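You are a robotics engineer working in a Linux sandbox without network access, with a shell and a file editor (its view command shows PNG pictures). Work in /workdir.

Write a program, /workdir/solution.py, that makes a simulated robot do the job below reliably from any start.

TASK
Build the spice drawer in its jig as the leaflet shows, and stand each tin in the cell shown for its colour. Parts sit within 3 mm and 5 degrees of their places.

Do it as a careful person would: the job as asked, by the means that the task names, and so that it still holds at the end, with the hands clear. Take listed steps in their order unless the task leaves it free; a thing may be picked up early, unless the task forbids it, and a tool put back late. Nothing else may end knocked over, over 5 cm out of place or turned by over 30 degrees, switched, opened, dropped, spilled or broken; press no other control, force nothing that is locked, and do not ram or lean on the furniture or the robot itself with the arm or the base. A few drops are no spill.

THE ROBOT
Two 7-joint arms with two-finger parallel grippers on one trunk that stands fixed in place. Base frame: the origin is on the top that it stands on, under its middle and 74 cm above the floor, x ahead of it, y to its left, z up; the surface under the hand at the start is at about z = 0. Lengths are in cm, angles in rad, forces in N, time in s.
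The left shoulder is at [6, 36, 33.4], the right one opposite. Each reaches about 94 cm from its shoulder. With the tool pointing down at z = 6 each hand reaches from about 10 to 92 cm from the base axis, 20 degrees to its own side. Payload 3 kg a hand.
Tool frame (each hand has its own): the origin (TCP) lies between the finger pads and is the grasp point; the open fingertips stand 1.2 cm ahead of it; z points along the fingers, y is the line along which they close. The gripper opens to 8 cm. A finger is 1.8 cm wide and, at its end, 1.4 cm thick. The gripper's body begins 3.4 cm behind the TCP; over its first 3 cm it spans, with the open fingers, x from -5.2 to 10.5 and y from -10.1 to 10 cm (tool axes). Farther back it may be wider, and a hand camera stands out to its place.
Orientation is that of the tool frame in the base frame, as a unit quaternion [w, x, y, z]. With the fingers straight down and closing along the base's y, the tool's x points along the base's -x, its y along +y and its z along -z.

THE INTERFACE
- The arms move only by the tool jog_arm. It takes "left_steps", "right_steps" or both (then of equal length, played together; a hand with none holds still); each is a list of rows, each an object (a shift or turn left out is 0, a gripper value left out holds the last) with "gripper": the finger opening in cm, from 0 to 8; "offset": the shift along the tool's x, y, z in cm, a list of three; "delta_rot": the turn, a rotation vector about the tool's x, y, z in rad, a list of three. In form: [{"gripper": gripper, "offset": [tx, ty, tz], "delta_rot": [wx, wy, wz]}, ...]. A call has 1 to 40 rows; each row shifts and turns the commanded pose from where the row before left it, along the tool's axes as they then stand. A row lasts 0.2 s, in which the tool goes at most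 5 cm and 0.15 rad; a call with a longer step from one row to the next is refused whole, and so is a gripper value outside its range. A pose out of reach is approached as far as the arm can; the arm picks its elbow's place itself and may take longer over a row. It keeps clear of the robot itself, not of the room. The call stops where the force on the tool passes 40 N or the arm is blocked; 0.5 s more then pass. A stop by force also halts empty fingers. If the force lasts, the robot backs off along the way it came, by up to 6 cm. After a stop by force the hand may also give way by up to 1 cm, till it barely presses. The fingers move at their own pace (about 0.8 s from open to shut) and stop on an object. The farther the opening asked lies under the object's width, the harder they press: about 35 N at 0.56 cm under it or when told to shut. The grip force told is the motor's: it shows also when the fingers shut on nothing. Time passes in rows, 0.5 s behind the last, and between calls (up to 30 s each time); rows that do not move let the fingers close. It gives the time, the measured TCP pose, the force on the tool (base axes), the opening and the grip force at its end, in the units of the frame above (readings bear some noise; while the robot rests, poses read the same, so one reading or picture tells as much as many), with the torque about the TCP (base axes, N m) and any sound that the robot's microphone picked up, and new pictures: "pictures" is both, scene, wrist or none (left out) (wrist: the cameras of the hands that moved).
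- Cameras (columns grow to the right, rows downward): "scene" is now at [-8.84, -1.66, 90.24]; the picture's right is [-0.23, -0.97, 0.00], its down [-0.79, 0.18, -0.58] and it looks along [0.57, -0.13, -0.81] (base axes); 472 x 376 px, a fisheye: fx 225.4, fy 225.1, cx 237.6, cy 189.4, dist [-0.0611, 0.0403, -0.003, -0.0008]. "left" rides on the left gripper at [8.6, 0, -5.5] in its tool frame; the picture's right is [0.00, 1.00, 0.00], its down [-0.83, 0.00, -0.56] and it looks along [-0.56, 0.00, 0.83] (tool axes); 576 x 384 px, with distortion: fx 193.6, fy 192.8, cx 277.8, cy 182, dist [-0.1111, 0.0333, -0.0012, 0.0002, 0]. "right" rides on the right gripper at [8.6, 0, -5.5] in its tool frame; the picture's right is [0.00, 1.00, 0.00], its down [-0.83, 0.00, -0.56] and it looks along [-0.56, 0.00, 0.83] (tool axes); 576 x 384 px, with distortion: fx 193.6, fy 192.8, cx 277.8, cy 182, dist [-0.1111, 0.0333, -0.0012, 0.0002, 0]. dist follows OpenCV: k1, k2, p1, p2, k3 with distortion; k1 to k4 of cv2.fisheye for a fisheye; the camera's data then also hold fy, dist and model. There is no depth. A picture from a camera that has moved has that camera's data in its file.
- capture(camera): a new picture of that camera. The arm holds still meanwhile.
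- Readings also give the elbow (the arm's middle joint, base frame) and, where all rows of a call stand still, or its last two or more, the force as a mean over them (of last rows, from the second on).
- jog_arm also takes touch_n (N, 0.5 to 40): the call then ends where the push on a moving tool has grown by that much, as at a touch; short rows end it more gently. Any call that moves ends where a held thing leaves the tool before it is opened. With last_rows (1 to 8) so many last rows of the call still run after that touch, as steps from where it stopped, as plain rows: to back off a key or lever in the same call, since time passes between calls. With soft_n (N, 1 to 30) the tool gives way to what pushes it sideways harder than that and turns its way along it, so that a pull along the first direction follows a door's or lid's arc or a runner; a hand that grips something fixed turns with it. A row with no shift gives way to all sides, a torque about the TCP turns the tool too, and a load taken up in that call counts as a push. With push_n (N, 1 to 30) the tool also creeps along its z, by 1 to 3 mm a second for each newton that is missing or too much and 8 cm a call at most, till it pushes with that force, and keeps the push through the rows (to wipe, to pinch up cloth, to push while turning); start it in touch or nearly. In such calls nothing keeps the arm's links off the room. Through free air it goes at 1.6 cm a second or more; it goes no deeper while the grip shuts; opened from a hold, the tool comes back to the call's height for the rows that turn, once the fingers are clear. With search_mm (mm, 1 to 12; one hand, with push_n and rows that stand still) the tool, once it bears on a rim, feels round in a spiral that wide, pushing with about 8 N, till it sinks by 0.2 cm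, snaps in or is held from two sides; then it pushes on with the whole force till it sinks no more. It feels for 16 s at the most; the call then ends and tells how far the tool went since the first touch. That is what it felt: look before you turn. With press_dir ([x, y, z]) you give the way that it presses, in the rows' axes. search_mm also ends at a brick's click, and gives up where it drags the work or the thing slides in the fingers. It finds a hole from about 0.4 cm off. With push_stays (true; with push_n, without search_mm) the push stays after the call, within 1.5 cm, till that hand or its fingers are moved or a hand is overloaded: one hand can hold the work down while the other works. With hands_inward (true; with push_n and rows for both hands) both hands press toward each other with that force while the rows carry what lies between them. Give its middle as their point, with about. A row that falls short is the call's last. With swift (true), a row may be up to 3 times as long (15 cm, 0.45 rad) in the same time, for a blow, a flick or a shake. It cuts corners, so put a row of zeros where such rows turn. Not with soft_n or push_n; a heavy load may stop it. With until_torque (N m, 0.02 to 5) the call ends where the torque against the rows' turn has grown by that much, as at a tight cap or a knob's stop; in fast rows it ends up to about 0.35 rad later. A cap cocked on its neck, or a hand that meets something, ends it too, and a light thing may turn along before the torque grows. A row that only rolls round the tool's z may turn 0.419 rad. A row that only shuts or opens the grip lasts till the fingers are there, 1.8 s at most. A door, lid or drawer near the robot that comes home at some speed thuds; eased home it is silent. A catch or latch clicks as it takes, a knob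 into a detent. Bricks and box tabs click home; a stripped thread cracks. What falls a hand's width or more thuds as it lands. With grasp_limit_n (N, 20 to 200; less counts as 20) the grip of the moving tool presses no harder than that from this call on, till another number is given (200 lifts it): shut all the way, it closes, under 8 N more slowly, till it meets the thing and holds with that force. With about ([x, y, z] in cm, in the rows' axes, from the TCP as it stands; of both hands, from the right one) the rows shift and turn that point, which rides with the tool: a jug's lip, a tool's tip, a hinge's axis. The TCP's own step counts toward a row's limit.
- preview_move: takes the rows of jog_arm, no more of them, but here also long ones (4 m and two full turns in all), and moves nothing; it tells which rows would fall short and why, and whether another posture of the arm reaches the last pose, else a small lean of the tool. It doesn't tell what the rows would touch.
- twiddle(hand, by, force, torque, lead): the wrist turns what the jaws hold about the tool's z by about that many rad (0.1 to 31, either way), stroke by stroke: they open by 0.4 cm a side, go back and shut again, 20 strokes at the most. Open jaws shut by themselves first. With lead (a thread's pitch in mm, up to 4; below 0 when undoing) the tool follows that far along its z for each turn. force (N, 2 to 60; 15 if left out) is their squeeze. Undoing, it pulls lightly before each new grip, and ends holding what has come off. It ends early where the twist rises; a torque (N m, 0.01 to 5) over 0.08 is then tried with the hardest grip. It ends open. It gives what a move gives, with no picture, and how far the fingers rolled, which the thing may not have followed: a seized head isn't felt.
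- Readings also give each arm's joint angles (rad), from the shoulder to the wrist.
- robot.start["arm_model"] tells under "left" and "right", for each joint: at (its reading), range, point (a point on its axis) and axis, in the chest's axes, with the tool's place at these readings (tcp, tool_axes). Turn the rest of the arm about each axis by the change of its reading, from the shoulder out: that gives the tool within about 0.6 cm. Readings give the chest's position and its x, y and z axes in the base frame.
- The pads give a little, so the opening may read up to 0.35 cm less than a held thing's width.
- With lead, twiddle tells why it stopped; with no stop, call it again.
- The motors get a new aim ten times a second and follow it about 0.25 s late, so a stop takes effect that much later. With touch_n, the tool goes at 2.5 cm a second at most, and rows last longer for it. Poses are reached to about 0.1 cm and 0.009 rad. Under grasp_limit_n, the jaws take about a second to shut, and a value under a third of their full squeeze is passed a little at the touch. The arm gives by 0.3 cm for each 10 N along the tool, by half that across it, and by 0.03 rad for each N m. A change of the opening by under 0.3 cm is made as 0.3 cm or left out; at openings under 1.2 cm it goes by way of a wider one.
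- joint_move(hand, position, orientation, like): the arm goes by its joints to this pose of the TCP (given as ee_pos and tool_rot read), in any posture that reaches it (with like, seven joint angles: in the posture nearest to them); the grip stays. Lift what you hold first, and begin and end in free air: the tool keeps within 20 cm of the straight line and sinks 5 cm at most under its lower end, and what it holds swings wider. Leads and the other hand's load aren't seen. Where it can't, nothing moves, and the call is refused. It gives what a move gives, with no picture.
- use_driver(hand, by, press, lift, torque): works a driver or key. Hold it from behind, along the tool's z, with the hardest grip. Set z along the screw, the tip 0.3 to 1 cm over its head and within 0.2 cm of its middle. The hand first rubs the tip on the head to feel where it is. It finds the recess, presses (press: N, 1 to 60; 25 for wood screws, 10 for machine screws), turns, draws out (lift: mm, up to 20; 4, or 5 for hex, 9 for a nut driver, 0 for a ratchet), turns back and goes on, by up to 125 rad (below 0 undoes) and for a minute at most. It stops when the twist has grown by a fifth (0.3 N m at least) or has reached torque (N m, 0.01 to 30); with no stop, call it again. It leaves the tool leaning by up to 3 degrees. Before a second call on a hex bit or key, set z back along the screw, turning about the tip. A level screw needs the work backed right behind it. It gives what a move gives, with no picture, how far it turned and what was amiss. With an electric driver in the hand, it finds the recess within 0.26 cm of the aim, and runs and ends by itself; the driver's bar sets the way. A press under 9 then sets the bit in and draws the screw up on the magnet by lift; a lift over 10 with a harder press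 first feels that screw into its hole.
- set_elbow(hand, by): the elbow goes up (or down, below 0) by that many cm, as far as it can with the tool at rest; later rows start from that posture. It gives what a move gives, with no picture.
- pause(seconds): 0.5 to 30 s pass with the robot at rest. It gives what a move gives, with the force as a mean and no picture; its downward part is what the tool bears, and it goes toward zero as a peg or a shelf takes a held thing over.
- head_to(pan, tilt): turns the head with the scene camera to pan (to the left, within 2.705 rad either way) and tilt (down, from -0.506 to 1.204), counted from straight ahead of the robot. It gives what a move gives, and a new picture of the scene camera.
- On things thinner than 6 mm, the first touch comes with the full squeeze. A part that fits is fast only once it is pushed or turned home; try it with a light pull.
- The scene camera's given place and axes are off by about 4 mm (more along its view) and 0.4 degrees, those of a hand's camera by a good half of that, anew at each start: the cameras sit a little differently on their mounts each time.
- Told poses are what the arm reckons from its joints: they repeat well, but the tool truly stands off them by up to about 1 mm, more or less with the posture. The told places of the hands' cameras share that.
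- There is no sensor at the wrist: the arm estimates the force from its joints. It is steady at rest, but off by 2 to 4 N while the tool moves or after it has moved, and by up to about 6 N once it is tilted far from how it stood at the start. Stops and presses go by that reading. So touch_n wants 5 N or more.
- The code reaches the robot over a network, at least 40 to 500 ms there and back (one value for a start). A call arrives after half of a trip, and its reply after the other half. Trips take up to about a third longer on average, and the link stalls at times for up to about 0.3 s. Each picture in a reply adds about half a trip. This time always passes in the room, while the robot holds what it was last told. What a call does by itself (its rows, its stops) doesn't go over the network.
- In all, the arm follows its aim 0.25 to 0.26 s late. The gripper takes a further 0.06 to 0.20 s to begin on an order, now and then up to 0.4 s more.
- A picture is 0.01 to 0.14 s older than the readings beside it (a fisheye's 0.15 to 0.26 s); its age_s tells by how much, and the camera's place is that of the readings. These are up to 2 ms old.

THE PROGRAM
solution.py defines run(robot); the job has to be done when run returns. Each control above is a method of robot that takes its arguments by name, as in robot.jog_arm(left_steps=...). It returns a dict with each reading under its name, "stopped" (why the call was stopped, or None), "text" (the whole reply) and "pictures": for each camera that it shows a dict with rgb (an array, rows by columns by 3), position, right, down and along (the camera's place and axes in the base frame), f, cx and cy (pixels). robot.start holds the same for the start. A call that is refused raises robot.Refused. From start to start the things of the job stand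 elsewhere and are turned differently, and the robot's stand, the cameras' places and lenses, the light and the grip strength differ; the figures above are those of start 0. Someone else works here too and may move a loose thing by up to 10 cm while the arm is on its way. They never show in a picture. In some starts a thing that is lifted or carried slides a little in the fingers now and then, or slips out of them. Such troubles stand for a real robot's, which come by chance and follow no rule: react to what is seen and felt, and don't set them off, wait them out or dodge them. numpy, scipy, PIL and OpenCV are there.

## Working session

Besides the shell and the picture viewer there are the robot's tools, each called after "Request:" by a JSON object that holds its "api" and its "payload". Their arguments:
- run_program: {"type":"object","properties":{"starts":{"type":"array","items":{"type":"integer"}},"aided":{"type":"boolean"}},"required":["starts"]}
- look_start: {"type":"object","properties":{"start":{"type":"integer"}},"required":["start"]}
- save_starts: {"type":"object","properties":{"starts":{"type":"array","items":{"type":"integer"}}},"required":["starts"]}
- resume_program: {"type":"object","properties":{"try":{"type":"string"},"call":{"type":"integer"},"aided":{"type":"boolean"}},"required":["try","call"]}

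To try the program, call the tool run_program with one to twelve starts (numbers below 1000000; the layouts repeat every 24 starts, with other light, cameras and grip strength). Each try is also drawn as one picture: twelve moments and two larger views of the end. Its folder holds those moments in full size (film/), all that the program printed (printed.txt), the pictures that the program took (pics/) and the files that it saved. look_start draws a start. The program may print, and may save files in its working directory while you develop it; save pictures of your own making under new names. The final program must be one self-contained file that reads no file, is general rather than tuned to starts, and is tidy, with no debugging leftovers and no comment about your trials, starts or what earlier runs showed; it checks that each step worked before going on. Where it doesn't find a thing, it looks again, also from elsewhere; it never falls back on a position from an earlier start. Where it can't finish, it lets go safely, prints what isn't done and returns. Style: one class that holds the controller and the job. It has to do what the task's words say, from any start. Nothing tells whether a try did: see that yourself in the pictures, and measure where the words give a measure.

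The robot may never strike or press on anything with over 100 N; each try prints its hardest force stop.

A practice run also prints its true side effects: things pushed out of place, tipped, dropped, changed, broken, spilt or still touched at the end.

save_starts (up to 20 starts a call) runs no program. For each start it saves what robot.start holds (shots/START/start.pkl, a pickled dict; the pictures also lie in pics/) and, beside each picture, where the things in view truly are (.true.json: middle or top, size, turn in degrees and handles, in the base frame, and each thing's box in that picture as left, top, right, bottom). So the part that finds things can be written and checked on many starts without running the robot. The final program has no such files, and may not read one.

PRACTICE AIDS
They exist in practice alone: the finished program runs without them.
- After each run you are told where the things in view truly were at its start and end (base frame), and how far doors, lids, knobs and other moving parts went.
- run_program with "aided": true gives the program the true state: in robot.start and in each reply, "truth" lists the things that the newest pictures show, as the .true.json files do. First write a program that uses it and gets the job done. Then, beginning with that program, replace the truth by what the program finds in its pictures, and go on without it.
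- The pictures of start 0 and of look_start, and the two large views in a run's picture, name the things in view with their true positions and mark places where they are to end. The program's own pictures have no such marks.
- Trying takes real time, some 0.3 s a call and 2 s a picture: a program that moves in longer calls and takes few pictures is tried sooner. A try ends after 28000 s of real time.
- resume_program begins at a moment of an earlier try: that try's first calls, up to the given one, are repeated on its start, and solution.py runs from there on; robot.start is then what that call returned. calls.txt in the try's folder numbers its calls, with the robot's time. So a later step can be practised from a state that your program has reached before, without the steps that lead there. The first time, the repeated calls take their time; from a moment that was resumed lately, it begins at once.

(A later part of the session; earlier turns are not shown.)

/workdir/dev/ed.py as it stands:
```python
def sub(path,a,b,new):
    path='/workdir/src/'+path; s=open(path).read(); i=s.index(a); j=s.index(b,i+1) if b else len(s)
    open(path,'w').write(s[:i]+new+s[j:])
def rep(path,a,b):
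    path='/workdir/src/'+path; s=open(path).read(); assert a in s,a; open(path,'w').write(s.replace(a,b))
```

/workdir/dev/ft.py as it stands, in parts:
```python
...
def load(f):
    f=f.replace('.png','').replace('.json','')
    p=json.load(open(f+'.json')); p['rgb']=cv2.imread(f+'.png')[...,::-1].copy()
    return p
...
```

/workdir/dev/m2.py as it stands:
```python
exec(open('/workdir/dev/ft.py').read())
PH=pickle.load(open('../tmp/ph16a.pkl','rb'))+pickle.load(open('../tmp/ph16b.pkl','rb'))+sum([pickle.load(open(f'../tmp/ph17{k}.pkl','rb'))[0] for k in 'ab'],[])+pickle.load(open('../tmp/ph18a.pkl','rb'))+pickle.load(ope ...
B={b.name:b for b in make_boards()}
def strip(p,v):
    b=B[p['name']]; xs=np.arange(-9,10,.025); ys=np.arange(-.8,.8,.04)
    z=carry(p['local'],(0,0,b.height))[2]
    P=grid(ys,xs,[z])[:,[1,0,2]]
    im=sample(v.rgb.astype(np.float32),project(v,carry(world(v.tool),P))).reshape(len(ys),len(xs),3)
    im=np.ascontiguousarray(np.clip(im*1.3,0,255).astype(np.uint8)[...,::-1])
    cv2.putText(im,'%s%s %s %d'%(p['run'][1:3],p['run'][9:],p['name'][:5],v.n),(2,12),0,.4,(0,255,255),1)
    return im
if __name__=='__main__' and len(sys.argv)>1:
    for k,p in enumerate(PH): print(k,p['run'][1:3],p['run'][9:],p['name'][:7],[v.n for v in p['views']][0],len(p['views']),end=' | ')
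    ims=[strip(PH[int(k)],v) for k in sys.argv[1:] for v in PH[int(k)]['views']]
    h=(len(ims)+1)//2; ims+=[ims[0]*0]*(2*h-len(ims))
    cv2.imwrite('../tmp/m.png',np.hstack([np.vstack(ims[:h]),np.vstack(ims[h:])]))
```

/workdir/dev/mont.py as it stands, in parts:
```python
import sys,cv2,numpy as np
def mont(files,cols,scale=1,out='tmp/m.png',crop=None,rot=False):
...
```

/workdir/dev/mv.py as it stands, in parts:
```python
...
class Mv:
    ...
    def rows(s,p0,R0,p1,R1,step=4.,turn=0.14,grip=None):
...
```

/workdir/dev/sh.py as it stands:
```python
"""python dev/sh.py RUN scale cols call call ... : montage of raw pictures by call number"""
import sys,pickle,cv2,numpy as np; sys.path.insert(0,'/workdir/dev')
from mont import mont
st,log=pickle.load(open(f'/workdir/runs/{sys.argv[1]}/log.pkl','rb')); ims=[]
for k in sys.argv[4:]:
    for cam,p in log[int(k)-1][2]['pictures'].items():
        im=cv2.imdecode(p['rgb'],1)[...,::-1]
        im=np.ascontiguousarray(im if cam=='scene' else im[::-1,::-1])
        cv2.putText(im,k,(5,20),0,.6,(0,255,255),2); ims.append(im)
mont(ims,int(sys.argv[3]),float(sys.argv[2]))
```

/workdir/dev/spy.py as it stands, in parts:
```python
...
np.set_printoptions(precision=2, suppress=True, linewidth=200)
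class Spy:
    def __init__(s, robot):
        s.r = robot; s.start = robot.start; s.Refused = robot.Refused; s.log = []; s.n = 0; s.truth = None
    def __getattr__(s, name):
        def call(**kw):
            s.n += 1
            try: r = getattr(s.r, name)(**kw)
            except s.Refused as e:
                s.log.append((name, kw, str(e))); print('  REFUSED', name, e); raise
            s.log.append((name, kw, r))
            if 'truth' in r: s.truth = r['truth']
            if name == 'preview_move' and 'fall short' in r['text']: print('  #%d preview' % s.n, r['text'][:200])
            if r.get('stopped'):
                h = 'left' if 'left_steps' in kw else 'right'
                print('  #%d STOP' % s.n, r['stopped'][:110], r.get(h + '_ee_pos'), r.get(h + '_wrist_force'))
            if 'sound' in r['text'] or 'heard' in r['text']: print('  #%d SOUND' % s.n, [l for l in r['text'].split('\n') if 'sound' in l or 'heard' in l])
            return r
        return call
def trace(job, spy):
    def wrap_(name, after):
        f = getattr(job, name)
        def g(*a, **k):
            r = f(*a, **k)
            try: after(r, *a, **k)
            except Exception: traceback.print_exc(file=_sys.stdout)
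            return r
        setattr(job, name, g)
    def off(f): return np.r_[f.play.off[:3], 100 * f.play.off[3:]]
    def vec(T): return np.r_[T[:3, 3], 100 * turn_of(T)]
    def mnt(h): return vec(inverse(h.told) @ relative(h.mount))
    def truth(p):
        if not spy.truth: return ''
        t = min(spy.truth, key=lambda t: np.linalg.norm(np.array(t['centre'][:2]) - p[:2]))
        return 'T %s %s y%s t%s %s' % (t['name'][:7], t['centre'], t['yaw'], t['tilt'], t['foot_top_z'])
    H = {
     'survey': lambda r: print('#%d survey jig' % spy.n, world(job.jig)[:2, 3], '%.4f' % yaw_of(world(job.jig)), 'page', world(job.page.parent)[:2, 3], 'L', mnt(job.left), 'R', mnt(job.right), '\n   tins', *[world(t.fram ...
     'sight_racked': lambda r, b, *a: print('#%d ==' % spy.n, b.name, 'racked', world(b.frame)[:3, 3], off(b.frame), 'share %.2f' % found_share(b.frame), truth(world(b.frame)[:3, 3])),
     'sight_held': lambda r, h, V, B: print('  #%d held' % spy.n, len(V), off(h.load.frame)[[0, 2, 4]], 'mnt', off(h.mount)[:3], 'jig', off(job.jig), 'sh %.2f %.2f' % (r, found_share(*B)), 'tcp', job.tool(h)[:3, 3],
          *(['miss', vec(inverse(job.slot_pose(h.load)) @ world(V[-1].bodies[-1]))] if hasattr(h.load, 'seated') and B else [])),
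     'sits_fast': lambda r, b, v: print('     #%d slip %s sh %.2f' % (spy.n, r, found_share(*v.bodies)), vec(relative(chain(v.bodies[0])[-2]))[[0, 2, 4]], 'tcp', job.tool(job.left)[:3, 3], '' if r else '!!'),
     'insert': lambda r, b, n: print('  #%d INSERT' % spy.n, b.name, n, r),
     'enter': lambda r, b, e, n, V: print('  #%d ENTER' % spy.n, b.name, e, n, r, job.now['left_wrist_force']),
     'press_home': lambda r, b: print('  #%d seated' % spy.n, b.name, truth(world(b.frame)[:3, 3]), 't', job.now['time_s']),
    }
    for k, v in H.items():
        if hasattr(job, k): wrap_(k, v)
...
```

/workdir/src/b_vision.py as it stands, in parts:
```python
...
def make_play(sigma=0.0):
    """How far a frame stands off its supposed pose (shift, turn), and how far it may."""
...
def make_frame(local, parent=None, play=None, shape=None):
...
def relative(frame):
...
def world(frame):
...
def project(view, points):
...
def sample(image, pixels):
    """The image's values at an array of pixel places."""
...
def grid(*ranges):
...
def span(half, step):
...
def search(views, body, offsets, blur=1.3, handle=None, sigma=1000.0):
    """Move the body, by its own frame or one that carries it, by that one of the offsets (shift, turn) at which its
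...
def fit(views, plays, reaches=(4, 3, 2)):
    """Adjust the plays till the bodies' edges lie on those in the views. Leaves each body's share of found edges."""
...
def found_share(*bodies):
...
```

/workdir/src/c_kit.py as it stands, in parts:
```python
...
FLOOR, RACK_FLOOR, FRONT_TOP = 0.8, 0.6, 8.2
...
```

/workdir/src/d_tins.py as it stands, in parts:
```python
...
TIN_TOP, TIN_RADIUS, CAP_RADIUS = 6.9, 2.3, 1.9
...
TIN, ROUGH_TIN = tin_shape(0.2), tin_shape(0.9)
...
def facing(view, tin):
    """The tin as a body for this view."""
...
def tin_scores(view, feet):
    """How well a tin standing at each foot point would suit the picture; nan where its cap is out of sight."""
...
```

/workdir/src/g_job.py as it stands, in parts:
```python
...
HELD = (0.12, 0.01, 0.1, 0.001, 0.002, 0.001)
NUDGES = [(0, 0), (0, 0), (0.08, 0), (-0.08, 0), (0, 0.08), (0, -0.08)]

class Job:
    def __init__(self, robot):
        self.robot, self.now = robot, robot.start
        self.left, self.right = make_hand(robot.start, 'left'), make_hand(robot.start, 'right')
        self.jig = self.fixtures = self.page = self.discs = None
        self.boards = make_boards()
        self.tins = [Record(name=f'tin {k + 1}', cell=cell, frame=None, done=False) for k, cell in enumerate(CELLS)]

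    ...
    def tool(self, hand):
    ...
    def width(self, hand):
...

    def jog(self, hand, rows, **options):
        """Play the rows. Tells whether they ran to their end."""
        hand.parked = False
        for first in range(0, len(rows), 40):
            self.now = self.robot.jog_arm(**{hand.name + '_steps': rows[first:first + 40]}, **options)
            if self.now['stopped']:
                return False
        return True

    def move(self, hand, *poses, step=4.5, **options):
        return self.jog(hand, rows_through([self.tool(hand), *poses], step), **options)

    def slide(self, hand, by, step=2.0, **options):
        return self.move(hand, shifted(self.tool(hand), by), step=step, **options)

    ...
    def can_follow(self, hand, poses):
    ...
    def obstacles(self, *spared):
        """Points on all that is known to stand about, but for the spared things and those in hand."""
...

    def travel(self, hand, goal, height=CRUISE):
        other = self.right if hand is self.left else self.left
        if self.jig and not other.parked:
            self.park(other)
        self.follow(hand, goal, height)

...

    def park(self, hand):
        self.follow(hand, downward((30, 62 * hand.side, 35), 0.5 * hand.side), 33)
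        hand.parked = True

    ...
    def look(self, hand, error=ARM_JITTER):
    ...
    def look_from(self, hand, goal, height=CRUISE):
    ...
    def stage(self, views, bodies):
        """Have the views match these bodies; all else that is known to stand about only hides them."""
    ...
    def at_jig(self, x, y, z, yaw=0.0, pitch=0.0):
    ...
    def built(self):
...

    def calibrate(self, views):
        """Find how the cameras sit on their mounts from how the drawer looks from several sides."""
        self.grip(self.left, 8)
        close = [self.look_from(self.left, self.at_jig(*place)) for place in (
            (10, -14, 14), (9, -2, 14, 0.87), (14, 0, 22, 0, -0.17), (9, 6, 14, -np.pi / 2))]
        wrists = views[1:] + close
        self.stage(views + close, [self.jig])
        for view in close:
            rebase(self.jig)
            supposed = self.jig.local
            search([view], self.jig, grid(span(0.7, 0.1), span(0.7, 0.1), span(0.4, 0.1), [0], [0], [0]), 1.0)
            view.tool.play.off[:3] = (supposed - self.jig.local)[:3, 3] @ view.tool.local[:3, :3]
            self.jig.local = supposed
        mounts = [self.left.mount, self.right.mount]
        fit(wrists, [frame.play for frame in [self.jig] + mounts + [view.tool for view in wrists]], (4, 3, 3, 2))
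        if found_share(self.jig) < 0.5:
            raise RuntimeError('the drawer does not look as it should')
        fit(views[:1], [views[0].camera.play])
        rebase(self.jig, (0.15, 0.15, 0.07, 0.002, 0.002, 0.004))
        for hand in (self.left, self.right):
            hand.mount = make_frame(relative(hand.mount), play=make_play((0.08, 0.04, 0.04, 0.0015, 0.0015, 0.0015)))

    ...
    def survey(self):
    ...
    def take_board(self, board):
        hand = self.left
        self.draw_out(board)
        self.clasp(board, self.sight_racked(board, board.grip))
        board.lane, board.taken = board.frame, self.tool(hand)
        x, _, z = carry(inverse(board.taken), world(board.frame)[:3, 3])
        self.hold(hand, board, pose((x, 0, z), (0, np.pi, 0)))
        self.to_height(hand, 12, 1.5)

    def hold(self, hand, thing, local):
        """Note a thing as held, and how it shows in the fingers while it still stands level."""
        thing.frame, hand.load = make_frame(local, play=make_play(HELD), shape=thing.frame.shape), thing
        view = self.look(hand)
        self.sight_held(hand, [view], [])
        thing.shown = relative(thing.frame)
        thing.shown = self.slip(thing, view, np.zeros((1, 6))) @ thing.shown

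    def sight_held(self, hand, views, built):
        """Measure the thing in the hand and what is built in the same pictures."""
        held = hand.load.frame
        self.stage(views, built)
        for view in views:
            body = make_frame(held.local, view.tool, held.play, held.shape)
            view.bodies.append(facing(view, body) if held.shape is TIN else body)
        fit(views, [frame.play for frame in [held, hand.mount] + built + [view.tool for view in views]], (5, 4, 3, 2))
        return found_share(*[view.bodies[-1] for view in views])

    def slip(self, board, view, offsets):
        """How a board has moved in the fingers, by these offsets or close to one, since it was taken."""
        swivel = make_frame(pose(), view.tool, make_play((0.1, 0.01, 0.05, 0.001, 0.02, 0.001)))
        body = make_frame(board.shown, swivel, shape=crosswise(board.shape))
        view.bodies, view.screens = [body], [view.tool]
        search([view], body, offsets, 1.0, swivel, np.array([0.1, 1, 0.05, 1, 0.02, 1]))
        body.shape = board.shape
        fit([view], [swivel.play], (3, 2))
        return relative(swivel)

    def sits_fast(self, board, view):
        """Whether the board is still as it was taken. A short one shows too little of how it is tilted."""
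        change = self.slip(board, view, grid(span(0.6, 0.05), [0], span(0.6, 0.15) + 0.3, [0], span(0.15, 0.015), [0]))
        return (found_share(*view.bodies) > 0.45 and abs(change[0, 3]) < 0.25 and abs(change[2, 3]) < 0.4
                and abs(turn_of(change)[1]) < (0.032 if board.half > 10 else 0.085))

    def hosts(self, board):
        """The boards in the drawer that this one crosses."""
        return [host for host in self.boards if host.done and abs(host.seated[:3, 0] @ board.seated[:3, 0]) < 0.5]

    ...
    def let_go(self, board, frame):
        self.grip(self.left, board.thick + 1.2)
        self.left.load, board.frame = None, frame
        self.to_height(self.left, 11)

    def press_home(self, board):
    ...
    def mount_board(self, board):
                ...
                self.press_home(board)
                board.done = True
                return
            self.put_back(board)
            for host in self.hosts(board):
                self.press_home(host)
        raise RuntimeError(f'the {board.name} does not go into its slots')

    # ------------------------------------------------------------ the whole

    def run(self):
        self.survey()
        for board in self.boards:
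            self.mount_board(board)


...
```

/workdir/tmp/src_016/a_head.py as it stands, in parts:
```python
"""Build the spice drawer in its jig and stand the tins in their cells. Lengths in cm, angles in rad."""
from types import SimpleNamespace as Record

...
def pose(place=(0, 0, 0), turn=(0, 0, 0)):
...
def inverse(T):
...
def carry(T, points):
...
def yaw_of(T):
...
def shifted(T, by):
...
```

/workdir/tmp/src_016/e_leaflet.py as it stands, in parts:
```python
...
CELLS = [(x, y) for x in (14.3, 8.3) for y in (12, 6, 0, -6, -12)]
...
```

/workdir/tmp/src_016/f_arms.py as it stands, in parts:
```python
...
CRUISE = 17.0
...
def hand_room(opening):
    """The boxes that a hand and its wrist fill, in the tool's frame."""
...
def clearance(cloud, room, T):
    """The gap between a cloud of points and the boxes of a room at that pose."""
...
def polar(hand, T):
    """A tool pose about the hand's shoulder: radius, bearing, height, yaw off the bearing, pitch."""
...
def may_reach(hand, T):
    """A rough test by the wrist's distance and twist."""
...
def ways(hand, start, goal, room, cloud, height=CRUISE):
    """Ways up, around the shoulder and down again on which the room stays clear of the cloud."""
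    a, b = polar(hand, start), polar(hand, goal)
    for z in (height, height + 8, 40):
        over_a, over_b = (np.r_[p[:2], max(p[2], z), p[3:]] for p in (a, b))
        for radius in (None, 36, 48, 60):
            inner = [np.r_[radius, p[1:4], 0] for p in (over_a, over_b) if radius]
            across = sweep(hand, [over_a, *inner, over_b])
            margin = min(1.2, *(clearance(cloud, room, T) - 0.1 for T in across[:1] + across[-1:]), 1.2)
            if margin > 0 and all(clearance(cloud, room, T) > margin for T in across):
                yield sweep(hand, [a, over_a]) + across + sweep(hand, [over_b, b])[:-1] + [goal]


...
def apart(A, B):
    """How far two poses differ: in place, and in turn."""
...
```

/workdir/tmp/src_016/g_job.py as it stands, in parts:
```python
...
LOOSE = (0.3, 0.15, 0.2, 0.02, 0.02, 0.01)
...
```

View /workdir/tmp/m.png

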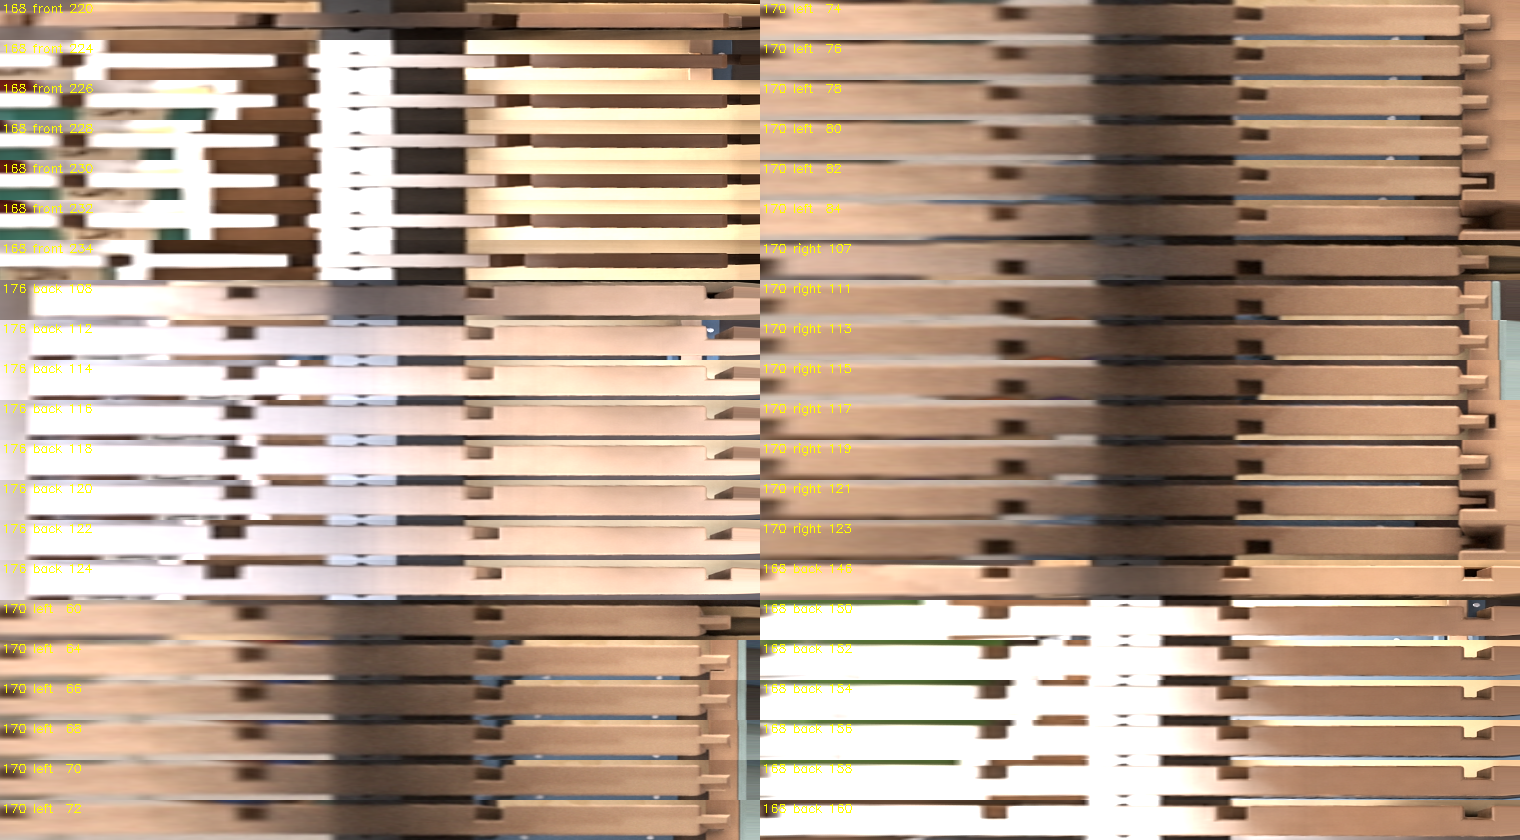

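```bash
cd /workdir/dev && cat ed.py && cat > e1.py <<'E'
exec(open('ed.py').read())
s=open('../src/g_job.py').read()
a=s.index('    def hold(self'); b=s.index('    def sight_held(')
s=s[:a]+'''    def hold(self, hand, thing, local):
        """Note a thing as held about there in the hand, and measure how it sits. Gives the view of it."""
        thing.frame, hand.load = make_frame(local, play=make_play(HELD), shape=thing.frame.shape), thing
        view = self.look(hand)
        self.sight_held(hand, [view], [])
        return view

'''+s[b:]
a=s.index('    def slip(self'); b=s.index('    def hosts(')
s=s[:a]+'''    def sits_level(self, board, view):
        """Whether the board is still level in the fingers. Notes how far it has slid down in them."""
        along, down, tilt = slip_of(board.marks, view)
        if abs(down - board.marks.slid) > 0.15:
            board.frame.local = shifted(board.frame.local, (0, 0, down - board.marks.slid))
            board.marks.slid = down
        return abs(along) < 0.25 and -0.25 < down < 0.65 and abs(tilt) < (0.035 if board.half > 10 else 0.125)

'''+s[b:]
s=s.replace("        self.hold(hand, board, pose((x, 0, z), (0, np.pi, 0)))\n","        board.marks = top_marks(board, self.hold(hand, board, pose((x, 0, z), (0, np.pi, 0))))\n")
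s=s.replace('sits_fast','sits_level')
open('../src/g_job.py','w').write(s)
s=open('../src/c_kit.py').read().rstrip('\n')+'''


def colour_steps(view, points):
    """The colour steps along rows of points in the tool's frame, each scaled to under 1."""
    image = np.log(cv2.GaussianBlur(view.rgb, (0, 0), 0.8) + 12)
    steps = 30 * np.diff(sample(image, project(view, carry(world(view.tool), points))), axis=-2)
    return steps / (np.linalg.norm(steps, axis=-1, keepdims=True) + 1)


def top_marks(board, view):
    """How the top of a held board shows in the hand's camera, along two rows."""
    ends = carry(relative(board.frame), grid((-board.half - 0.15, board.half + 0.15), [0], [board.height]))
    eye, top = relative(view.camera)[:3, 3], ends[:, 2].mean()
    xs = eye[0] - (top - eye[2]) * np.tan(np.arange(-0.15, 1.27, 0.005))
    xs = xs[(xs > ends[:, 0].min()) & (xs < ends[:, 0].max())]
    points = np.array([grid(xs, [side * board.thick], [top]) for side in (-0.3, 0.3)])
    return Record(points=points, steps=colour_steps(view, points), slid=0.0)


def slip_of(marks, view):
    """How a board has moved in the fingers since its marks were noted: along, down, and in tilt."""
    slips = grid(span(0.5, 0.05), span(0.7, 0.1) + 0.4, span(0.24, 0.01))
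    x, y, z = np.moveaxis(marks.points, -1, 0)
    scores = -0.03 * np.log1p(((slips / (0.1, 0.05, 0.02)) ** 2).sum(1))
    for part in np.array_split(np.arange(len(slips)), 20):
        along, down, tilt = slips[part].T[:, :, None, None]
        c, s = np.cos(tilt), np.sin(tilt)
        steps = colour_steps(view, np.stack([along + c * x + s * z, y + 0 * c, down + c * z - s * x], -1))
        scores[part] += (steps * marks.steps).sum(-1).clip(0).sum((1, 2)) / (marks.steps ** 2).sum()
    return slips[scores.argmax()]

'''
open('../src/c_kit.py','w').write(s)
s=open('spy.py').read()
a=s.index("     'sits_fast'"); b=s.index("     'insert'")
s=s[:a]+"""     'sits_level': lambda r, b, v: None if r and not np.any(np.abs(LAST[0]) > (.11, .11, .015)) else print('     #%d slip %s' % (spy.n, r), LAST[0], 'tcp', job.tool(job.left)[:3, 3], '' if r else '!!'),\n"""+s[b:]
s=s.replace("class Spy:","LAST = [0]\n_slip_of = slip_of\ndef slip_of(m, v):\n    LAST[0] = _slip_of(m, v); return LAST[0]\nclass Spy:")
open('spy.py','w').write(s)
E
python e1.py; cat > m7.py <<'E'
import sys; A=sys.argv[1:]; sys.argv=['x']
exec(open('/workdir/dev/m2.py').read())
np.set_printoptions(precision=2,formatter={'float':lambda x:'%5.2f'%x})
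t0=time.time(); n=0
for k in range(int(A[0]),len(PH),2):
    p=PH[k]; b=B[p['name']]; V=p['views']; b.frame=make_frame(p['local'])
    for v in V: v.rgb=v.rgb.astype(np.float32)
    m=top_marks(b,V[0])
    for v in V[1:]:
        o=slip_of(m,v); n+=1
        if np.any(np.abs(o)>(.16,.15,.015 if b.half>10 else .06)): print(k,p['run'][1:3],p['run'][9:],p['name'][:7],v.n,o)
print((time.time()-t0)/n)
E
(python m7.py 0 > ../tmp/a.txt & python m7.py 1 > ../tmp/b.txt; wait); sort -n ../tmp/a.txt ../tmp/b.txt
```

```text
def sub(path,a,b,new):
    path='/workdir/src/'+path; s=open(path).read(); i=s.index(a); j=s.index(b,i+1) if b else len(s)
    open(path,'w').write(s[:i]+new+s[j:])
def rep(path,a,b):
    path='/workdir/src/'+path; s=open(path).read(); assert a in s,a; open(path,'w').write(s.replace(a,b))
0.9576544193994432
0.9617908582214482
12 16 8 front l 224 [ 0.20  0.20  0.02]
12 16 8 front l 226 [ 0.05  0.30  0.00]
12 16 8 front l 228 [ 0.00  0.40  0.01]
12 16 8 front l 230 [ 0.00  0.40  0.01]
12 16 8 front l 232 [ 0.05  0.30  0.00]
12 16 8 front l 234 [ 0.00  0.40  0.04]
19 16 0 short d 236 [ 0.05 -0.10  0.12]
26 17 6 back 122 [ 0.00  0.00 -0.04]
26 17 6 back 124 [ 0.00  0.00 -0.06]
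39 17 0 left si 80 [ 0.00  0.00 -0.03]
39 17 0 left si 82 [-0.05  0.00 -0.02]
40 17 0 right s 123 [-0.05  0.00 -0.03]
```

```bash
cd /workdir && sed -i 's/return abs(along) < 0.25 and -0.25 < down < 0.65 and abs(tilt) < (0.035 if board.half > 10 else 0.125)/return abs(along) < 0.22 and -0.25 < down < 0.65 and abs(tilt) < (0.035 if board.half > 10 else 0.135)/' src/g_job.py && python - <<'E'
import pickle
for r in ('018_start17','018_start7'):
    s,log=pickle.load(open(f'runs/{r}/log.pkl','rb'))
    print([(i+1,list(x[2]['pictures'])) for i,x in enumerate(log[:41]) if isinstance(x[2],dict) and x[2].get('pictures')])
E
python dev/sh.py 018_start17 1.1 3 5 9 12 15 18 24
```

```text
[(5, ['scene']), (9, ['right']), (12, ['right']), (15, ['right']), (18, ['right']), (24, ['left']), (28, ['left']), (31, ['left']), (34, ['left']), (37, ['left']), (40, ['left'])]
[(5, ['scene']), (9, ['right']), (12, ['right']), (15, ['right']), (18, ['right']), (25, ['left']), (29, ['left']), (32, ['left']), (35, ['left']), (38, ['left']), (41, ['left'])]
```

View /workdir/tmp/m.png

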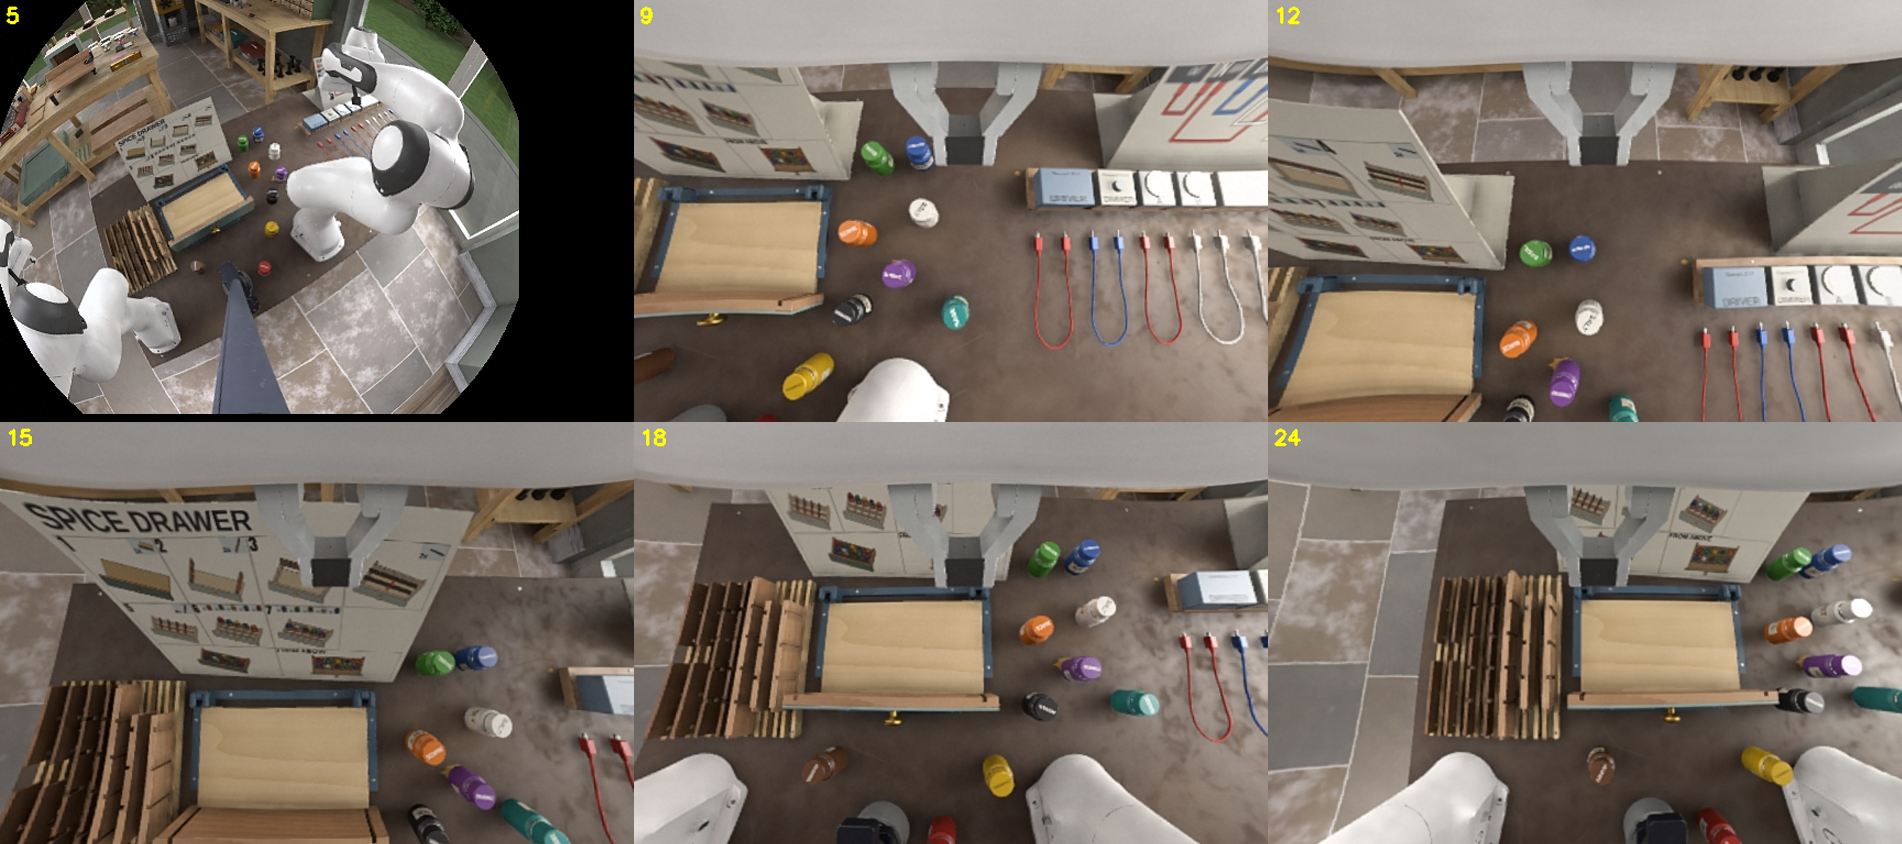

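```bash
cd /workdir/dev && cat > e2.py <<'E'
exec(open('ed.py').read())
sub('g_job.py','    def jog(self','    def move(self','''    def jog(self, hand, rows, **options):
        """Play the rows. Tells whether they ran to their end."""
        hand.parked = False
        for first in range(0, len(rows), 40):
            self.now = self.robot.jog_arm(**{hand.name + '_steps': rows[first:first + 40]}, **options)
            if hand.load and self.width(hand) < 0.3:
                thing, hand.load = hand.load, None
                thing.frame, thing.lost = None, self.tool(hand) @ relative(thing.frame)
                raise RuntimeError(f'the {thing.name} has slipped out of the fingers')
            if self.now['stopped']:
                return False
        return True

''')
sub('g_job.py','    def travel(self','    def park(self','''    def way_to(self, hand, goal, height=CRUISE, before=(), tries=12):
        """A clear way to the goal that the arm can follow, from where it is or from the end of another way."""
        start = before[-1] if before else self.tool(hand)
        for way in islice(ways(hand, start, goal, self.room(hand), self.obstacles(), height), tries):
            if self.can_follow(hand, [*before, *way]):
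                return way
        return None

    def make_room_for(self, hand):
        other = self.right if hand is self.left else self.left
        if self.jig and not other.parked:
            self.park(other)

    def travel(self, hand, goal, height=CRUISE):
        self.make_room_for(hand)
        self.follow(hand, goal, height)

    def follow(self, hand, goal, height):
        way = self.way_to(hand, goal, height)
        if way and not self.move(hand, *way):
            raise RuntimeError(f'the {hand.name} arm was stopped on its way')
        if way and np.any(np.greater(apart(self.tool(hand), goal), (0.3, 0.02))):
            self.move(hand, goal)
        if np.any(np.greater(apart(self.tool(hand), goal), (0.5, 0.04))):
            raise RuntimeError(f'the {hand.name} hand finds no way to {np.round(goal[:3, 3])}')

''')
sub('g_job.py','    def calibrate(self','        wrists = views','''    def calibrate(self, views):
        """Find how the cameras sit on their mounts from how the drawer looks from several sides."""
        close = []
        for hand, places in ((self.right, [(10, -14, 14, 0.3), (9, -6, 14, 1.57), (12, -8, 20, 0.9, -0.17)]),
                             (self.left, [(10, -14, 14), (9, -2, 14, 0.87), (14, 0, 22, 0, -0.17), (9, 6, 14, -1.57)])):
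            self.grip(hand, 8)
            goals = [self.at_jig(*place) for place in places]
            close += [self.look_from(hand, goal) for goal in goals if may_reach(hand, goal)]
''')
sub('g_job.py','    # ------------------------------------------------------------ the whole',None,'''    # ------------------------------------------------------------ tins

    def tin_grips(self, hand, tin, foot, pitch, opening):
        """The poses with that lean in which the hand has room to hold a tin that stands there, the best first."""
        cloud, room, ranked = self.obstacles(tin), hand_room(opening), []
        cap = np.add(foot, (0, 0, 5.4 + 1.2 * np.cos(pitch) + 0.9 * np.sin(abs(pitch))))
        for grip in (downward(cap, yaw, pitch) for yaw in np.arange(24) * np.pi / 12):
            if may_reach(hand, grip):
                gap = min(clearance(cloud, room, shifted(grip, (0, 0, up))) for up in (0, 2, 5, 10))
                ranked += [(abs(polar(hand, grip)[3]) - min(gap, 1.5), grip)] * int(gap > 0.1)
        return [grip for _, grip in sorted(ranked, key=lambda entry: entry[0])]

    def plan_carry(self, tin, spots):
        """A hand, its poses for taking the tin and for standing it on one of these spots, and that spot."""
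        for pitch, hand in product(LEANS, (self.right, self.left)):
            picks = self.tin_grips(hand, tin, world(tin.frame)[:3, 3], pitch, WIDE)
            drops = [(drop, spot) for spot in spots if picks for drop in self.tin_grips(hand, tin, spot, pitch, LOOSE)[:3]]
            if drops:
                self.make_room_for(hand)
                for pick in picks[:8]:
                    there = self.way_to(hand, pick, tries=2)
                    for drop, spot in drops[:6] if there else []:
                        if self.way_to(hand, drop, before=there, tries=2):
                            return hand, pick, drop, spot
        return None

    def free_spots(self, tin):
        """Places on the table beside the jig from which an upright hand can take the tin on to its cell."""
        spots = carry(world(self.jig), grid(np.arange(-6, 22, 2), np.arange(-50, -24, 2), [0]))
        cloud = self.obstacles()
        gaps = cKDTree(cloud[:, :2]).query(spots[:, :2])[0]
        hands = [hand for hand in (self.right, self.left) if self.tin_grips(hand, tin, self.cell_of(tin), 0, LOOSE)]
        return [spots[k] for k in np.argsort(-gaps) if gaps[k] > 4.5 and
                any(36 < np.linalg.norm(spots[k, :2] - hand.shoulder) < 72 for hand in hands)][:12]

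    def cell_of(self, tin):
        return carry(world(self.jig), (*tin.cell, FLOOR))

    def sight_tin(self, hand, tin, reach=1.6, built=()):
        """Look for the tin about where it is thought to stand. Tells whether it is there."""
        view, (x, y, z) = self.look(hand), world(tin.frame)[:3, 3]
        tin.frame = None
        self.stage([view], [])
        feet = grid(x + span(reach, 0.1), y + span(reach, 0.1), [z])
        scores = np.nan_to_num(tin_scores(view, feet))
        tin.frame = make_frame(pose(feet[scores.argmax()]), play=make_play((0.3, 0.3, 0.05, 0, 0, 0)), shape=TIN)
        self.stage([view], [tin.frame, *built])
        fit([view], [frame.play for frame in (tin.frame, *built)], (3, 2))
        tin.score = scores.max()
        return scores.max() > 0.3 and found_share(view.bodies[0]) > 0.4

    def take_tin(self, hand, tin, pick):
        expected = world(tin.frame)[:3, 3]
        self.grip(hand, WIDE)
        self.travel(hand, shifted(pick, (0, 0, 5)))
        if not self.sight_tin(hand, tin):
            tin.frame = None
            raise RuntimeError(f'the {tin.name} is not where it stood')
        foot = world(tin.frame)[:3, 3]
        pick = shifted(pick, (foot - expected) * (1, 1, 0))
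        self.move(hand, shifted(pick, (0, 0, 2.3)))
        if not self.move(hand, pick, step=0.5, touch_n=10):
            raise RuntimeError(f'the fingers met something at the {tin.name}')
        if abs(self.grip(hand, 0) - 2 * CAP_RADIUS) > 0.35:
            raise RuntimeError(f'the {tin.name} is not between the fingers')
        local = inverse(self.tool(hand)) @ pose(foot, (0, 0, yaw_of(self.tool(hand))))
        local[1, 3] = 0
        tin.frame, hand.load = make_frame(local, play=make_play(HELD_TIN), shape=TIN), tin

    def sight_held_tin(self, hand, built):
        """Measure the tin in the hand, which may have slid down, together with what is built."""
        view, held = self.look(hand), hand.load.frame
        body = make_frame(relative(held), view.tool, shape=TIN)
        view.bodies = [facing(view, body)]
        search([view], view.bodies[0], grid(span(0.4, 0.1), [0], span(0.6, 0.1) - 0.4, [0], [0], [0]), 1.0, body, 0.3)
        held.local, held.play = body.local, make_play(HELD_TIN)
        return self.sight_held(hand, [view], built)

    def stand_tin(self, hand, tin, drop, spot):
        """Stand the held tin on a spot: its cell, or one on the table."""
        def over(height):
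            foot = self.cell_of(tin) if in_cell else spot
            return shifted(drop, foot + (0, 0, height) - (drop @ relative(tin.frame))[:3, 3])

        in_cell = spot[2] > FLOOR / 2
        self.travel(hand, over(7.5))
        for height in (6.0, 5.7):
            self.sight_held_tin(hand, self.built() if in_cell else [])
            self.move(hand, over(height), step=0.5)
        self.move(hand, over(1), step=0.5, touch_n=10)
        if self.tool(hand)[2, 3] < over(1.2)[2, 3]:
            self.move(hand, over(-0.6), step=0.2, touch_n=7)
        if self.tool(hand)[2, 3] > over(0.4)[2, 3]:
            raise RuntimeError(f'the {tin.name} does not come down on its place')
        foot = (self.tool(hand) @ relative(tin.frame))[:3, 3]
        hand.load, tin.frame = None, make_frame(pose((*foot[:2], spot[2])), shape=TIN)
        self.grip(hand, LOOSE)
        self.slide(hand, (0, 0, 6), 1.5)

    def place_tin(self, tin):
        plan = self.plan_carry(tin, [self.cell_of(tin)]) or self.plan_carry(tin, self.free_spots(tin))
        if not plan:
            raise RuntimeError(f'no hand can take the {tin.name}')
        hand, pick, drop, spot = plan
        self.take_tin(hand, tin, pick)
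        self.stand_tin(hand, tin, drop, spot)
        if spot[2] > FLOOR / 2:
            self.sight_tin(hand, tin, 0.5, self.built())
            tin.done = True

    # ------------------------------------------------------------ the whole

    def run(self):
        self.survey()
        for board in self.boards:
            self.mount_board(board)
        for tin in self.tins:
            while not tin.done:
                self.place_tin(tin)


def run(robot):
    Job(robot).run()
''')
rep('g_job.py',"NUDGES = ","HELD_TIN = (0.15, 0.01, 0.1, 0.002, 0.005, 0)\nWIDE, LOOSE = 5.6, 4.6\nLEANS = (0, -0.3, 0.3, -0.55, -0.8)\nNUDGES = ")
rep('g_job.py',"Record(name=f'tin {k + 1}', cell=cell, frame=None, done=False) for k, cell in enumerate(CELLS)]","Record(name=f'tin for cell {k + 1}', cell=cell, frame=None, done=False) for k, cell in enumerate(CELLS)]")
rep('g_job.py',"""        self.grip(self.left, board.thick + 1.2)
        self.left.load, board.frame = None, frame
""","""        self.left.load, board.frame = None, frame
        self.grip(self.left, board.thick + 1.2)
""")
rep('a_head.py',"from types","from itertools import islice, product\nfrom types")
rep('f_arms.py',"across[-1:]), 1.2)","across[-1:]))")
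s=open('spy.py').read()
s=s.replace("     'insert'","""     'plan_carry': lambda r, t, S: print('#%d PLAN' % spy.n, t.name, world(t.frame)[:2, 3], len(S), r and (r[0].name, polar(r[0], r[1]).round(2).tolist(), polar(r[0], r[2]).round(2).tolist(), r[3].round(1).tolist())),
     'sight_tin': lambda r, h, t, *a: print('  #%d tin' % spy.n, r, world(t.frame)[:3, 3], 'score %.2f' % t.score, 'inJ', carry(inverse(world(job.jig)), world(t.frame)[:3, 3])[:2] - t.cell if a else '', truth(world(t.frame)[:3, 3])),
     'sight_held_tin': lambda r, h, B: print('     held at', relative(h.load.frame)[:3, 3], 'miss', (job.tool(h) @ relative(h.load.frame))[:3, 3] - job.cell_of(h.load)),
     'insert'""")
open('spy.py','w').write(s)
E
python e2.py; cat > tins_only.py <<'E'
def script(job):
    job.survey()
    for tin in job.tins:
        for k in range(3):
            if not tin.done: job.place_tin(tin)
E
cd .. && ./mk.sh dev/spy.py dev/tins_only.py
```

```text
(no output)
```

Request:
{"api": "run_program", "payload": {"starts": [8,7], "aided": true}}

```text
start 8: the program ran to its end; ended at 219 s after 162 calls; force stops 0; side effects: none; picture: runs/019_start8/film.png
truly, at the start (base frame, cm): drawer side middle [32.1, 28.5, 3.2], turned 0.0 degrees; drawer side middle [32.1, 32.2, 3.2], turned 0.0 degrees; drawer back middle [32.5, 35.9, 3.2], turned 0.0 degrees; long divider middle [32.5, 39.6, 2.4], turned 0.0 degrees; long divider middle [32.5, 43.3, 2.4], turned 0.0 degrees; short divider middle [24.0, 47.0, 2.4], turned 0.0 degrees; short divider middle [24.0, 50.7, 2.4], turned 0.0 degrees; short divider middle [40.9, 47.0, 2.4], turned 0.0 degrees; short divider middle [40.9, 50.7, 2.4], turned 0.0 degrees; paprika tin middle [29.7, -40.1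, 3.5], turned -147.0 degrees; sage tin middle [32.3, -26.2, 3.5], turned -134.0 degrees; turmeric tin middle [23.9, -17.5, 3.5], turned -119.0 degrees; pepper tin middle [43.1, -41.6, 3.5], turned -125.0 degrees; mace tin middle [4.9, -22.8, 3.5], turned 28.0 degrees; juniper tin middle [52.3, -26.1, 3.5], turned 46.0 degrees; salt tin middle [14.3, 0.4, 3.5], turned -86.0 degrees
truly, at the end (base frame, cm): drawer side middle [32.1, 28.5, 3.2], turned 0.0 degrees; drawer side middle [32.1, 32.2, 3.2], turned 0.0 degrees; drawer back middle [32.5, 35.9, 3.2], turned 0.0 degrees; long divider middle [32.5, 39.6, 2.4], turned 0.0 degrees; long divider middle [32.5, 43.3, 2.4], turned 0.0 degrees; short divider middle [40.9, 47.0, 2.4], turned 0.0 degrees; short divider middle [40.9, 50.7, 2.4], turned 0.0 degrees; paprika tin middle [39.3, 18.9, 4.3], turned 154.0 degrees; sage tin middle [39.4, 12.9, 4.3], turned -135.0 degrees; turmeric tin middle [39.3, 7.0, 4.3], turned -105.0 degrees; pepper tin middle [39.3, 0.9, 4.3], turned -50.0 degrees; mace tin middle [4.9, -22.8, 3.5], turned 28.0 degrees; juniper tin middle [52.3, -26.1, 3.5], turned 46.0 degrees; salt tin middle [14.3, 0.4, 3.5], turned -86.0 degrees; cloves tin middle [38.0, -16.9, 3.5], turned -79.0 degrees; basil tin middle [40.3, -27.5, 3.5], turned 23.0 degrees
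END 0 4 cpu 44 RuntimeError('no hand can take the tin for cell 5')

start 7: the program ran to its end; ended at 153 s after 83 calls; force stops 0; side effects: drawer tin paprika is still touched; picture: runs/019_start7/film.png
truly, at the start (base frame, cm): drawer side middle [37.1, 48.5, 3.2], turned 0.0 degrees; drawer side middle [37.1, 52.2, 3.2], turned 0.0 degrees; drawer back middle [37.5, 55.9, 3.2], turned 0.0 degrees; long divider middle [37.5, 59.6, 2.4], turned 0.0 degrees; long divider middle [37.5, 63.3, 2.4], turned 0.0 degrees; short divider middle [29.0, 67.0, 2.4], turned 0.0 degrees; short divider middle [29.0, 70.7, 2.4], turned 0.0 degrees; short divider middle [45.9, 67.0, 2.4], turned 0.0 degrees; short divider middle [45.9, 70.7, 2.4], turned 0.0 degrees; paprika tin middle [5.3, 13.3, 3.5], turned 154.0 degrees; sage tin middle [15.9, 20.1, 3.5], turned -121.0 degrees; turmeric tin middle [40.0, 3.4, 3.5], turned -106.0 degrees; pepper tin middle [30.7, -3.5, 3.5], turned -117.0 degrees; mace tin middle [39.3, -9.5, 3.5], turned -112.0 degrees; juniper tin middle [46.9, -22.4, 3.5], turned -55.0 degrees; salt tin middle [25.1, -21.3, 3.5], turned 122.0 degrees
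truly, at the end (base frame, cm): drawer side middle [37.1, 48.5, 3.2], turned 0.0 degrees; drawer side middle [37.1, 52.2, 3.2], turned 0.0 degrees; drawer back middle [37.5, 55.9, 3.2], turned 0.0 degrees; long divider middle [37.5, 59.6, 2.4], turned 0.0 degrees; long divider middle [37.5, 63.3, 2.4], turned 0.0 degrees; short divider middle [29.0, 67.0, 2.4], turned 0.0 degrees; short divider middle [29.0, 70.7, 2.4], turned 0.0 degrees; short divider middle [45.9, 67.0, 2.4], turned 0.0 degrees; short divider middle [45.9, 70.7, 2.4], turned 0.0 degrees; paprika tin middle [5.3, 13.2, 3.5], turned 154.0 degrees; sage tin middle [15.9, 20.1, 3.5], turned -121.0 degrees; turmeric tin middle [40.0, 3.4, 3.5], turned -106.0 degrees; mace tin middle [39.3, -9.5, 3.5], turned -112.0 degrees; juniper tin middle [46.9, -22.4, 3.5], turned -55.0 degrees; basil tin middle [57.7, -6.4, 3.5], turned 9.0 degrees; sumac tin middle [48.8, -4.2, 3.5], turned -174.0 degrees
END 0 0 cpu 38 RuntimeError('the right hand finds no way to [44. 39. 15.]')
```

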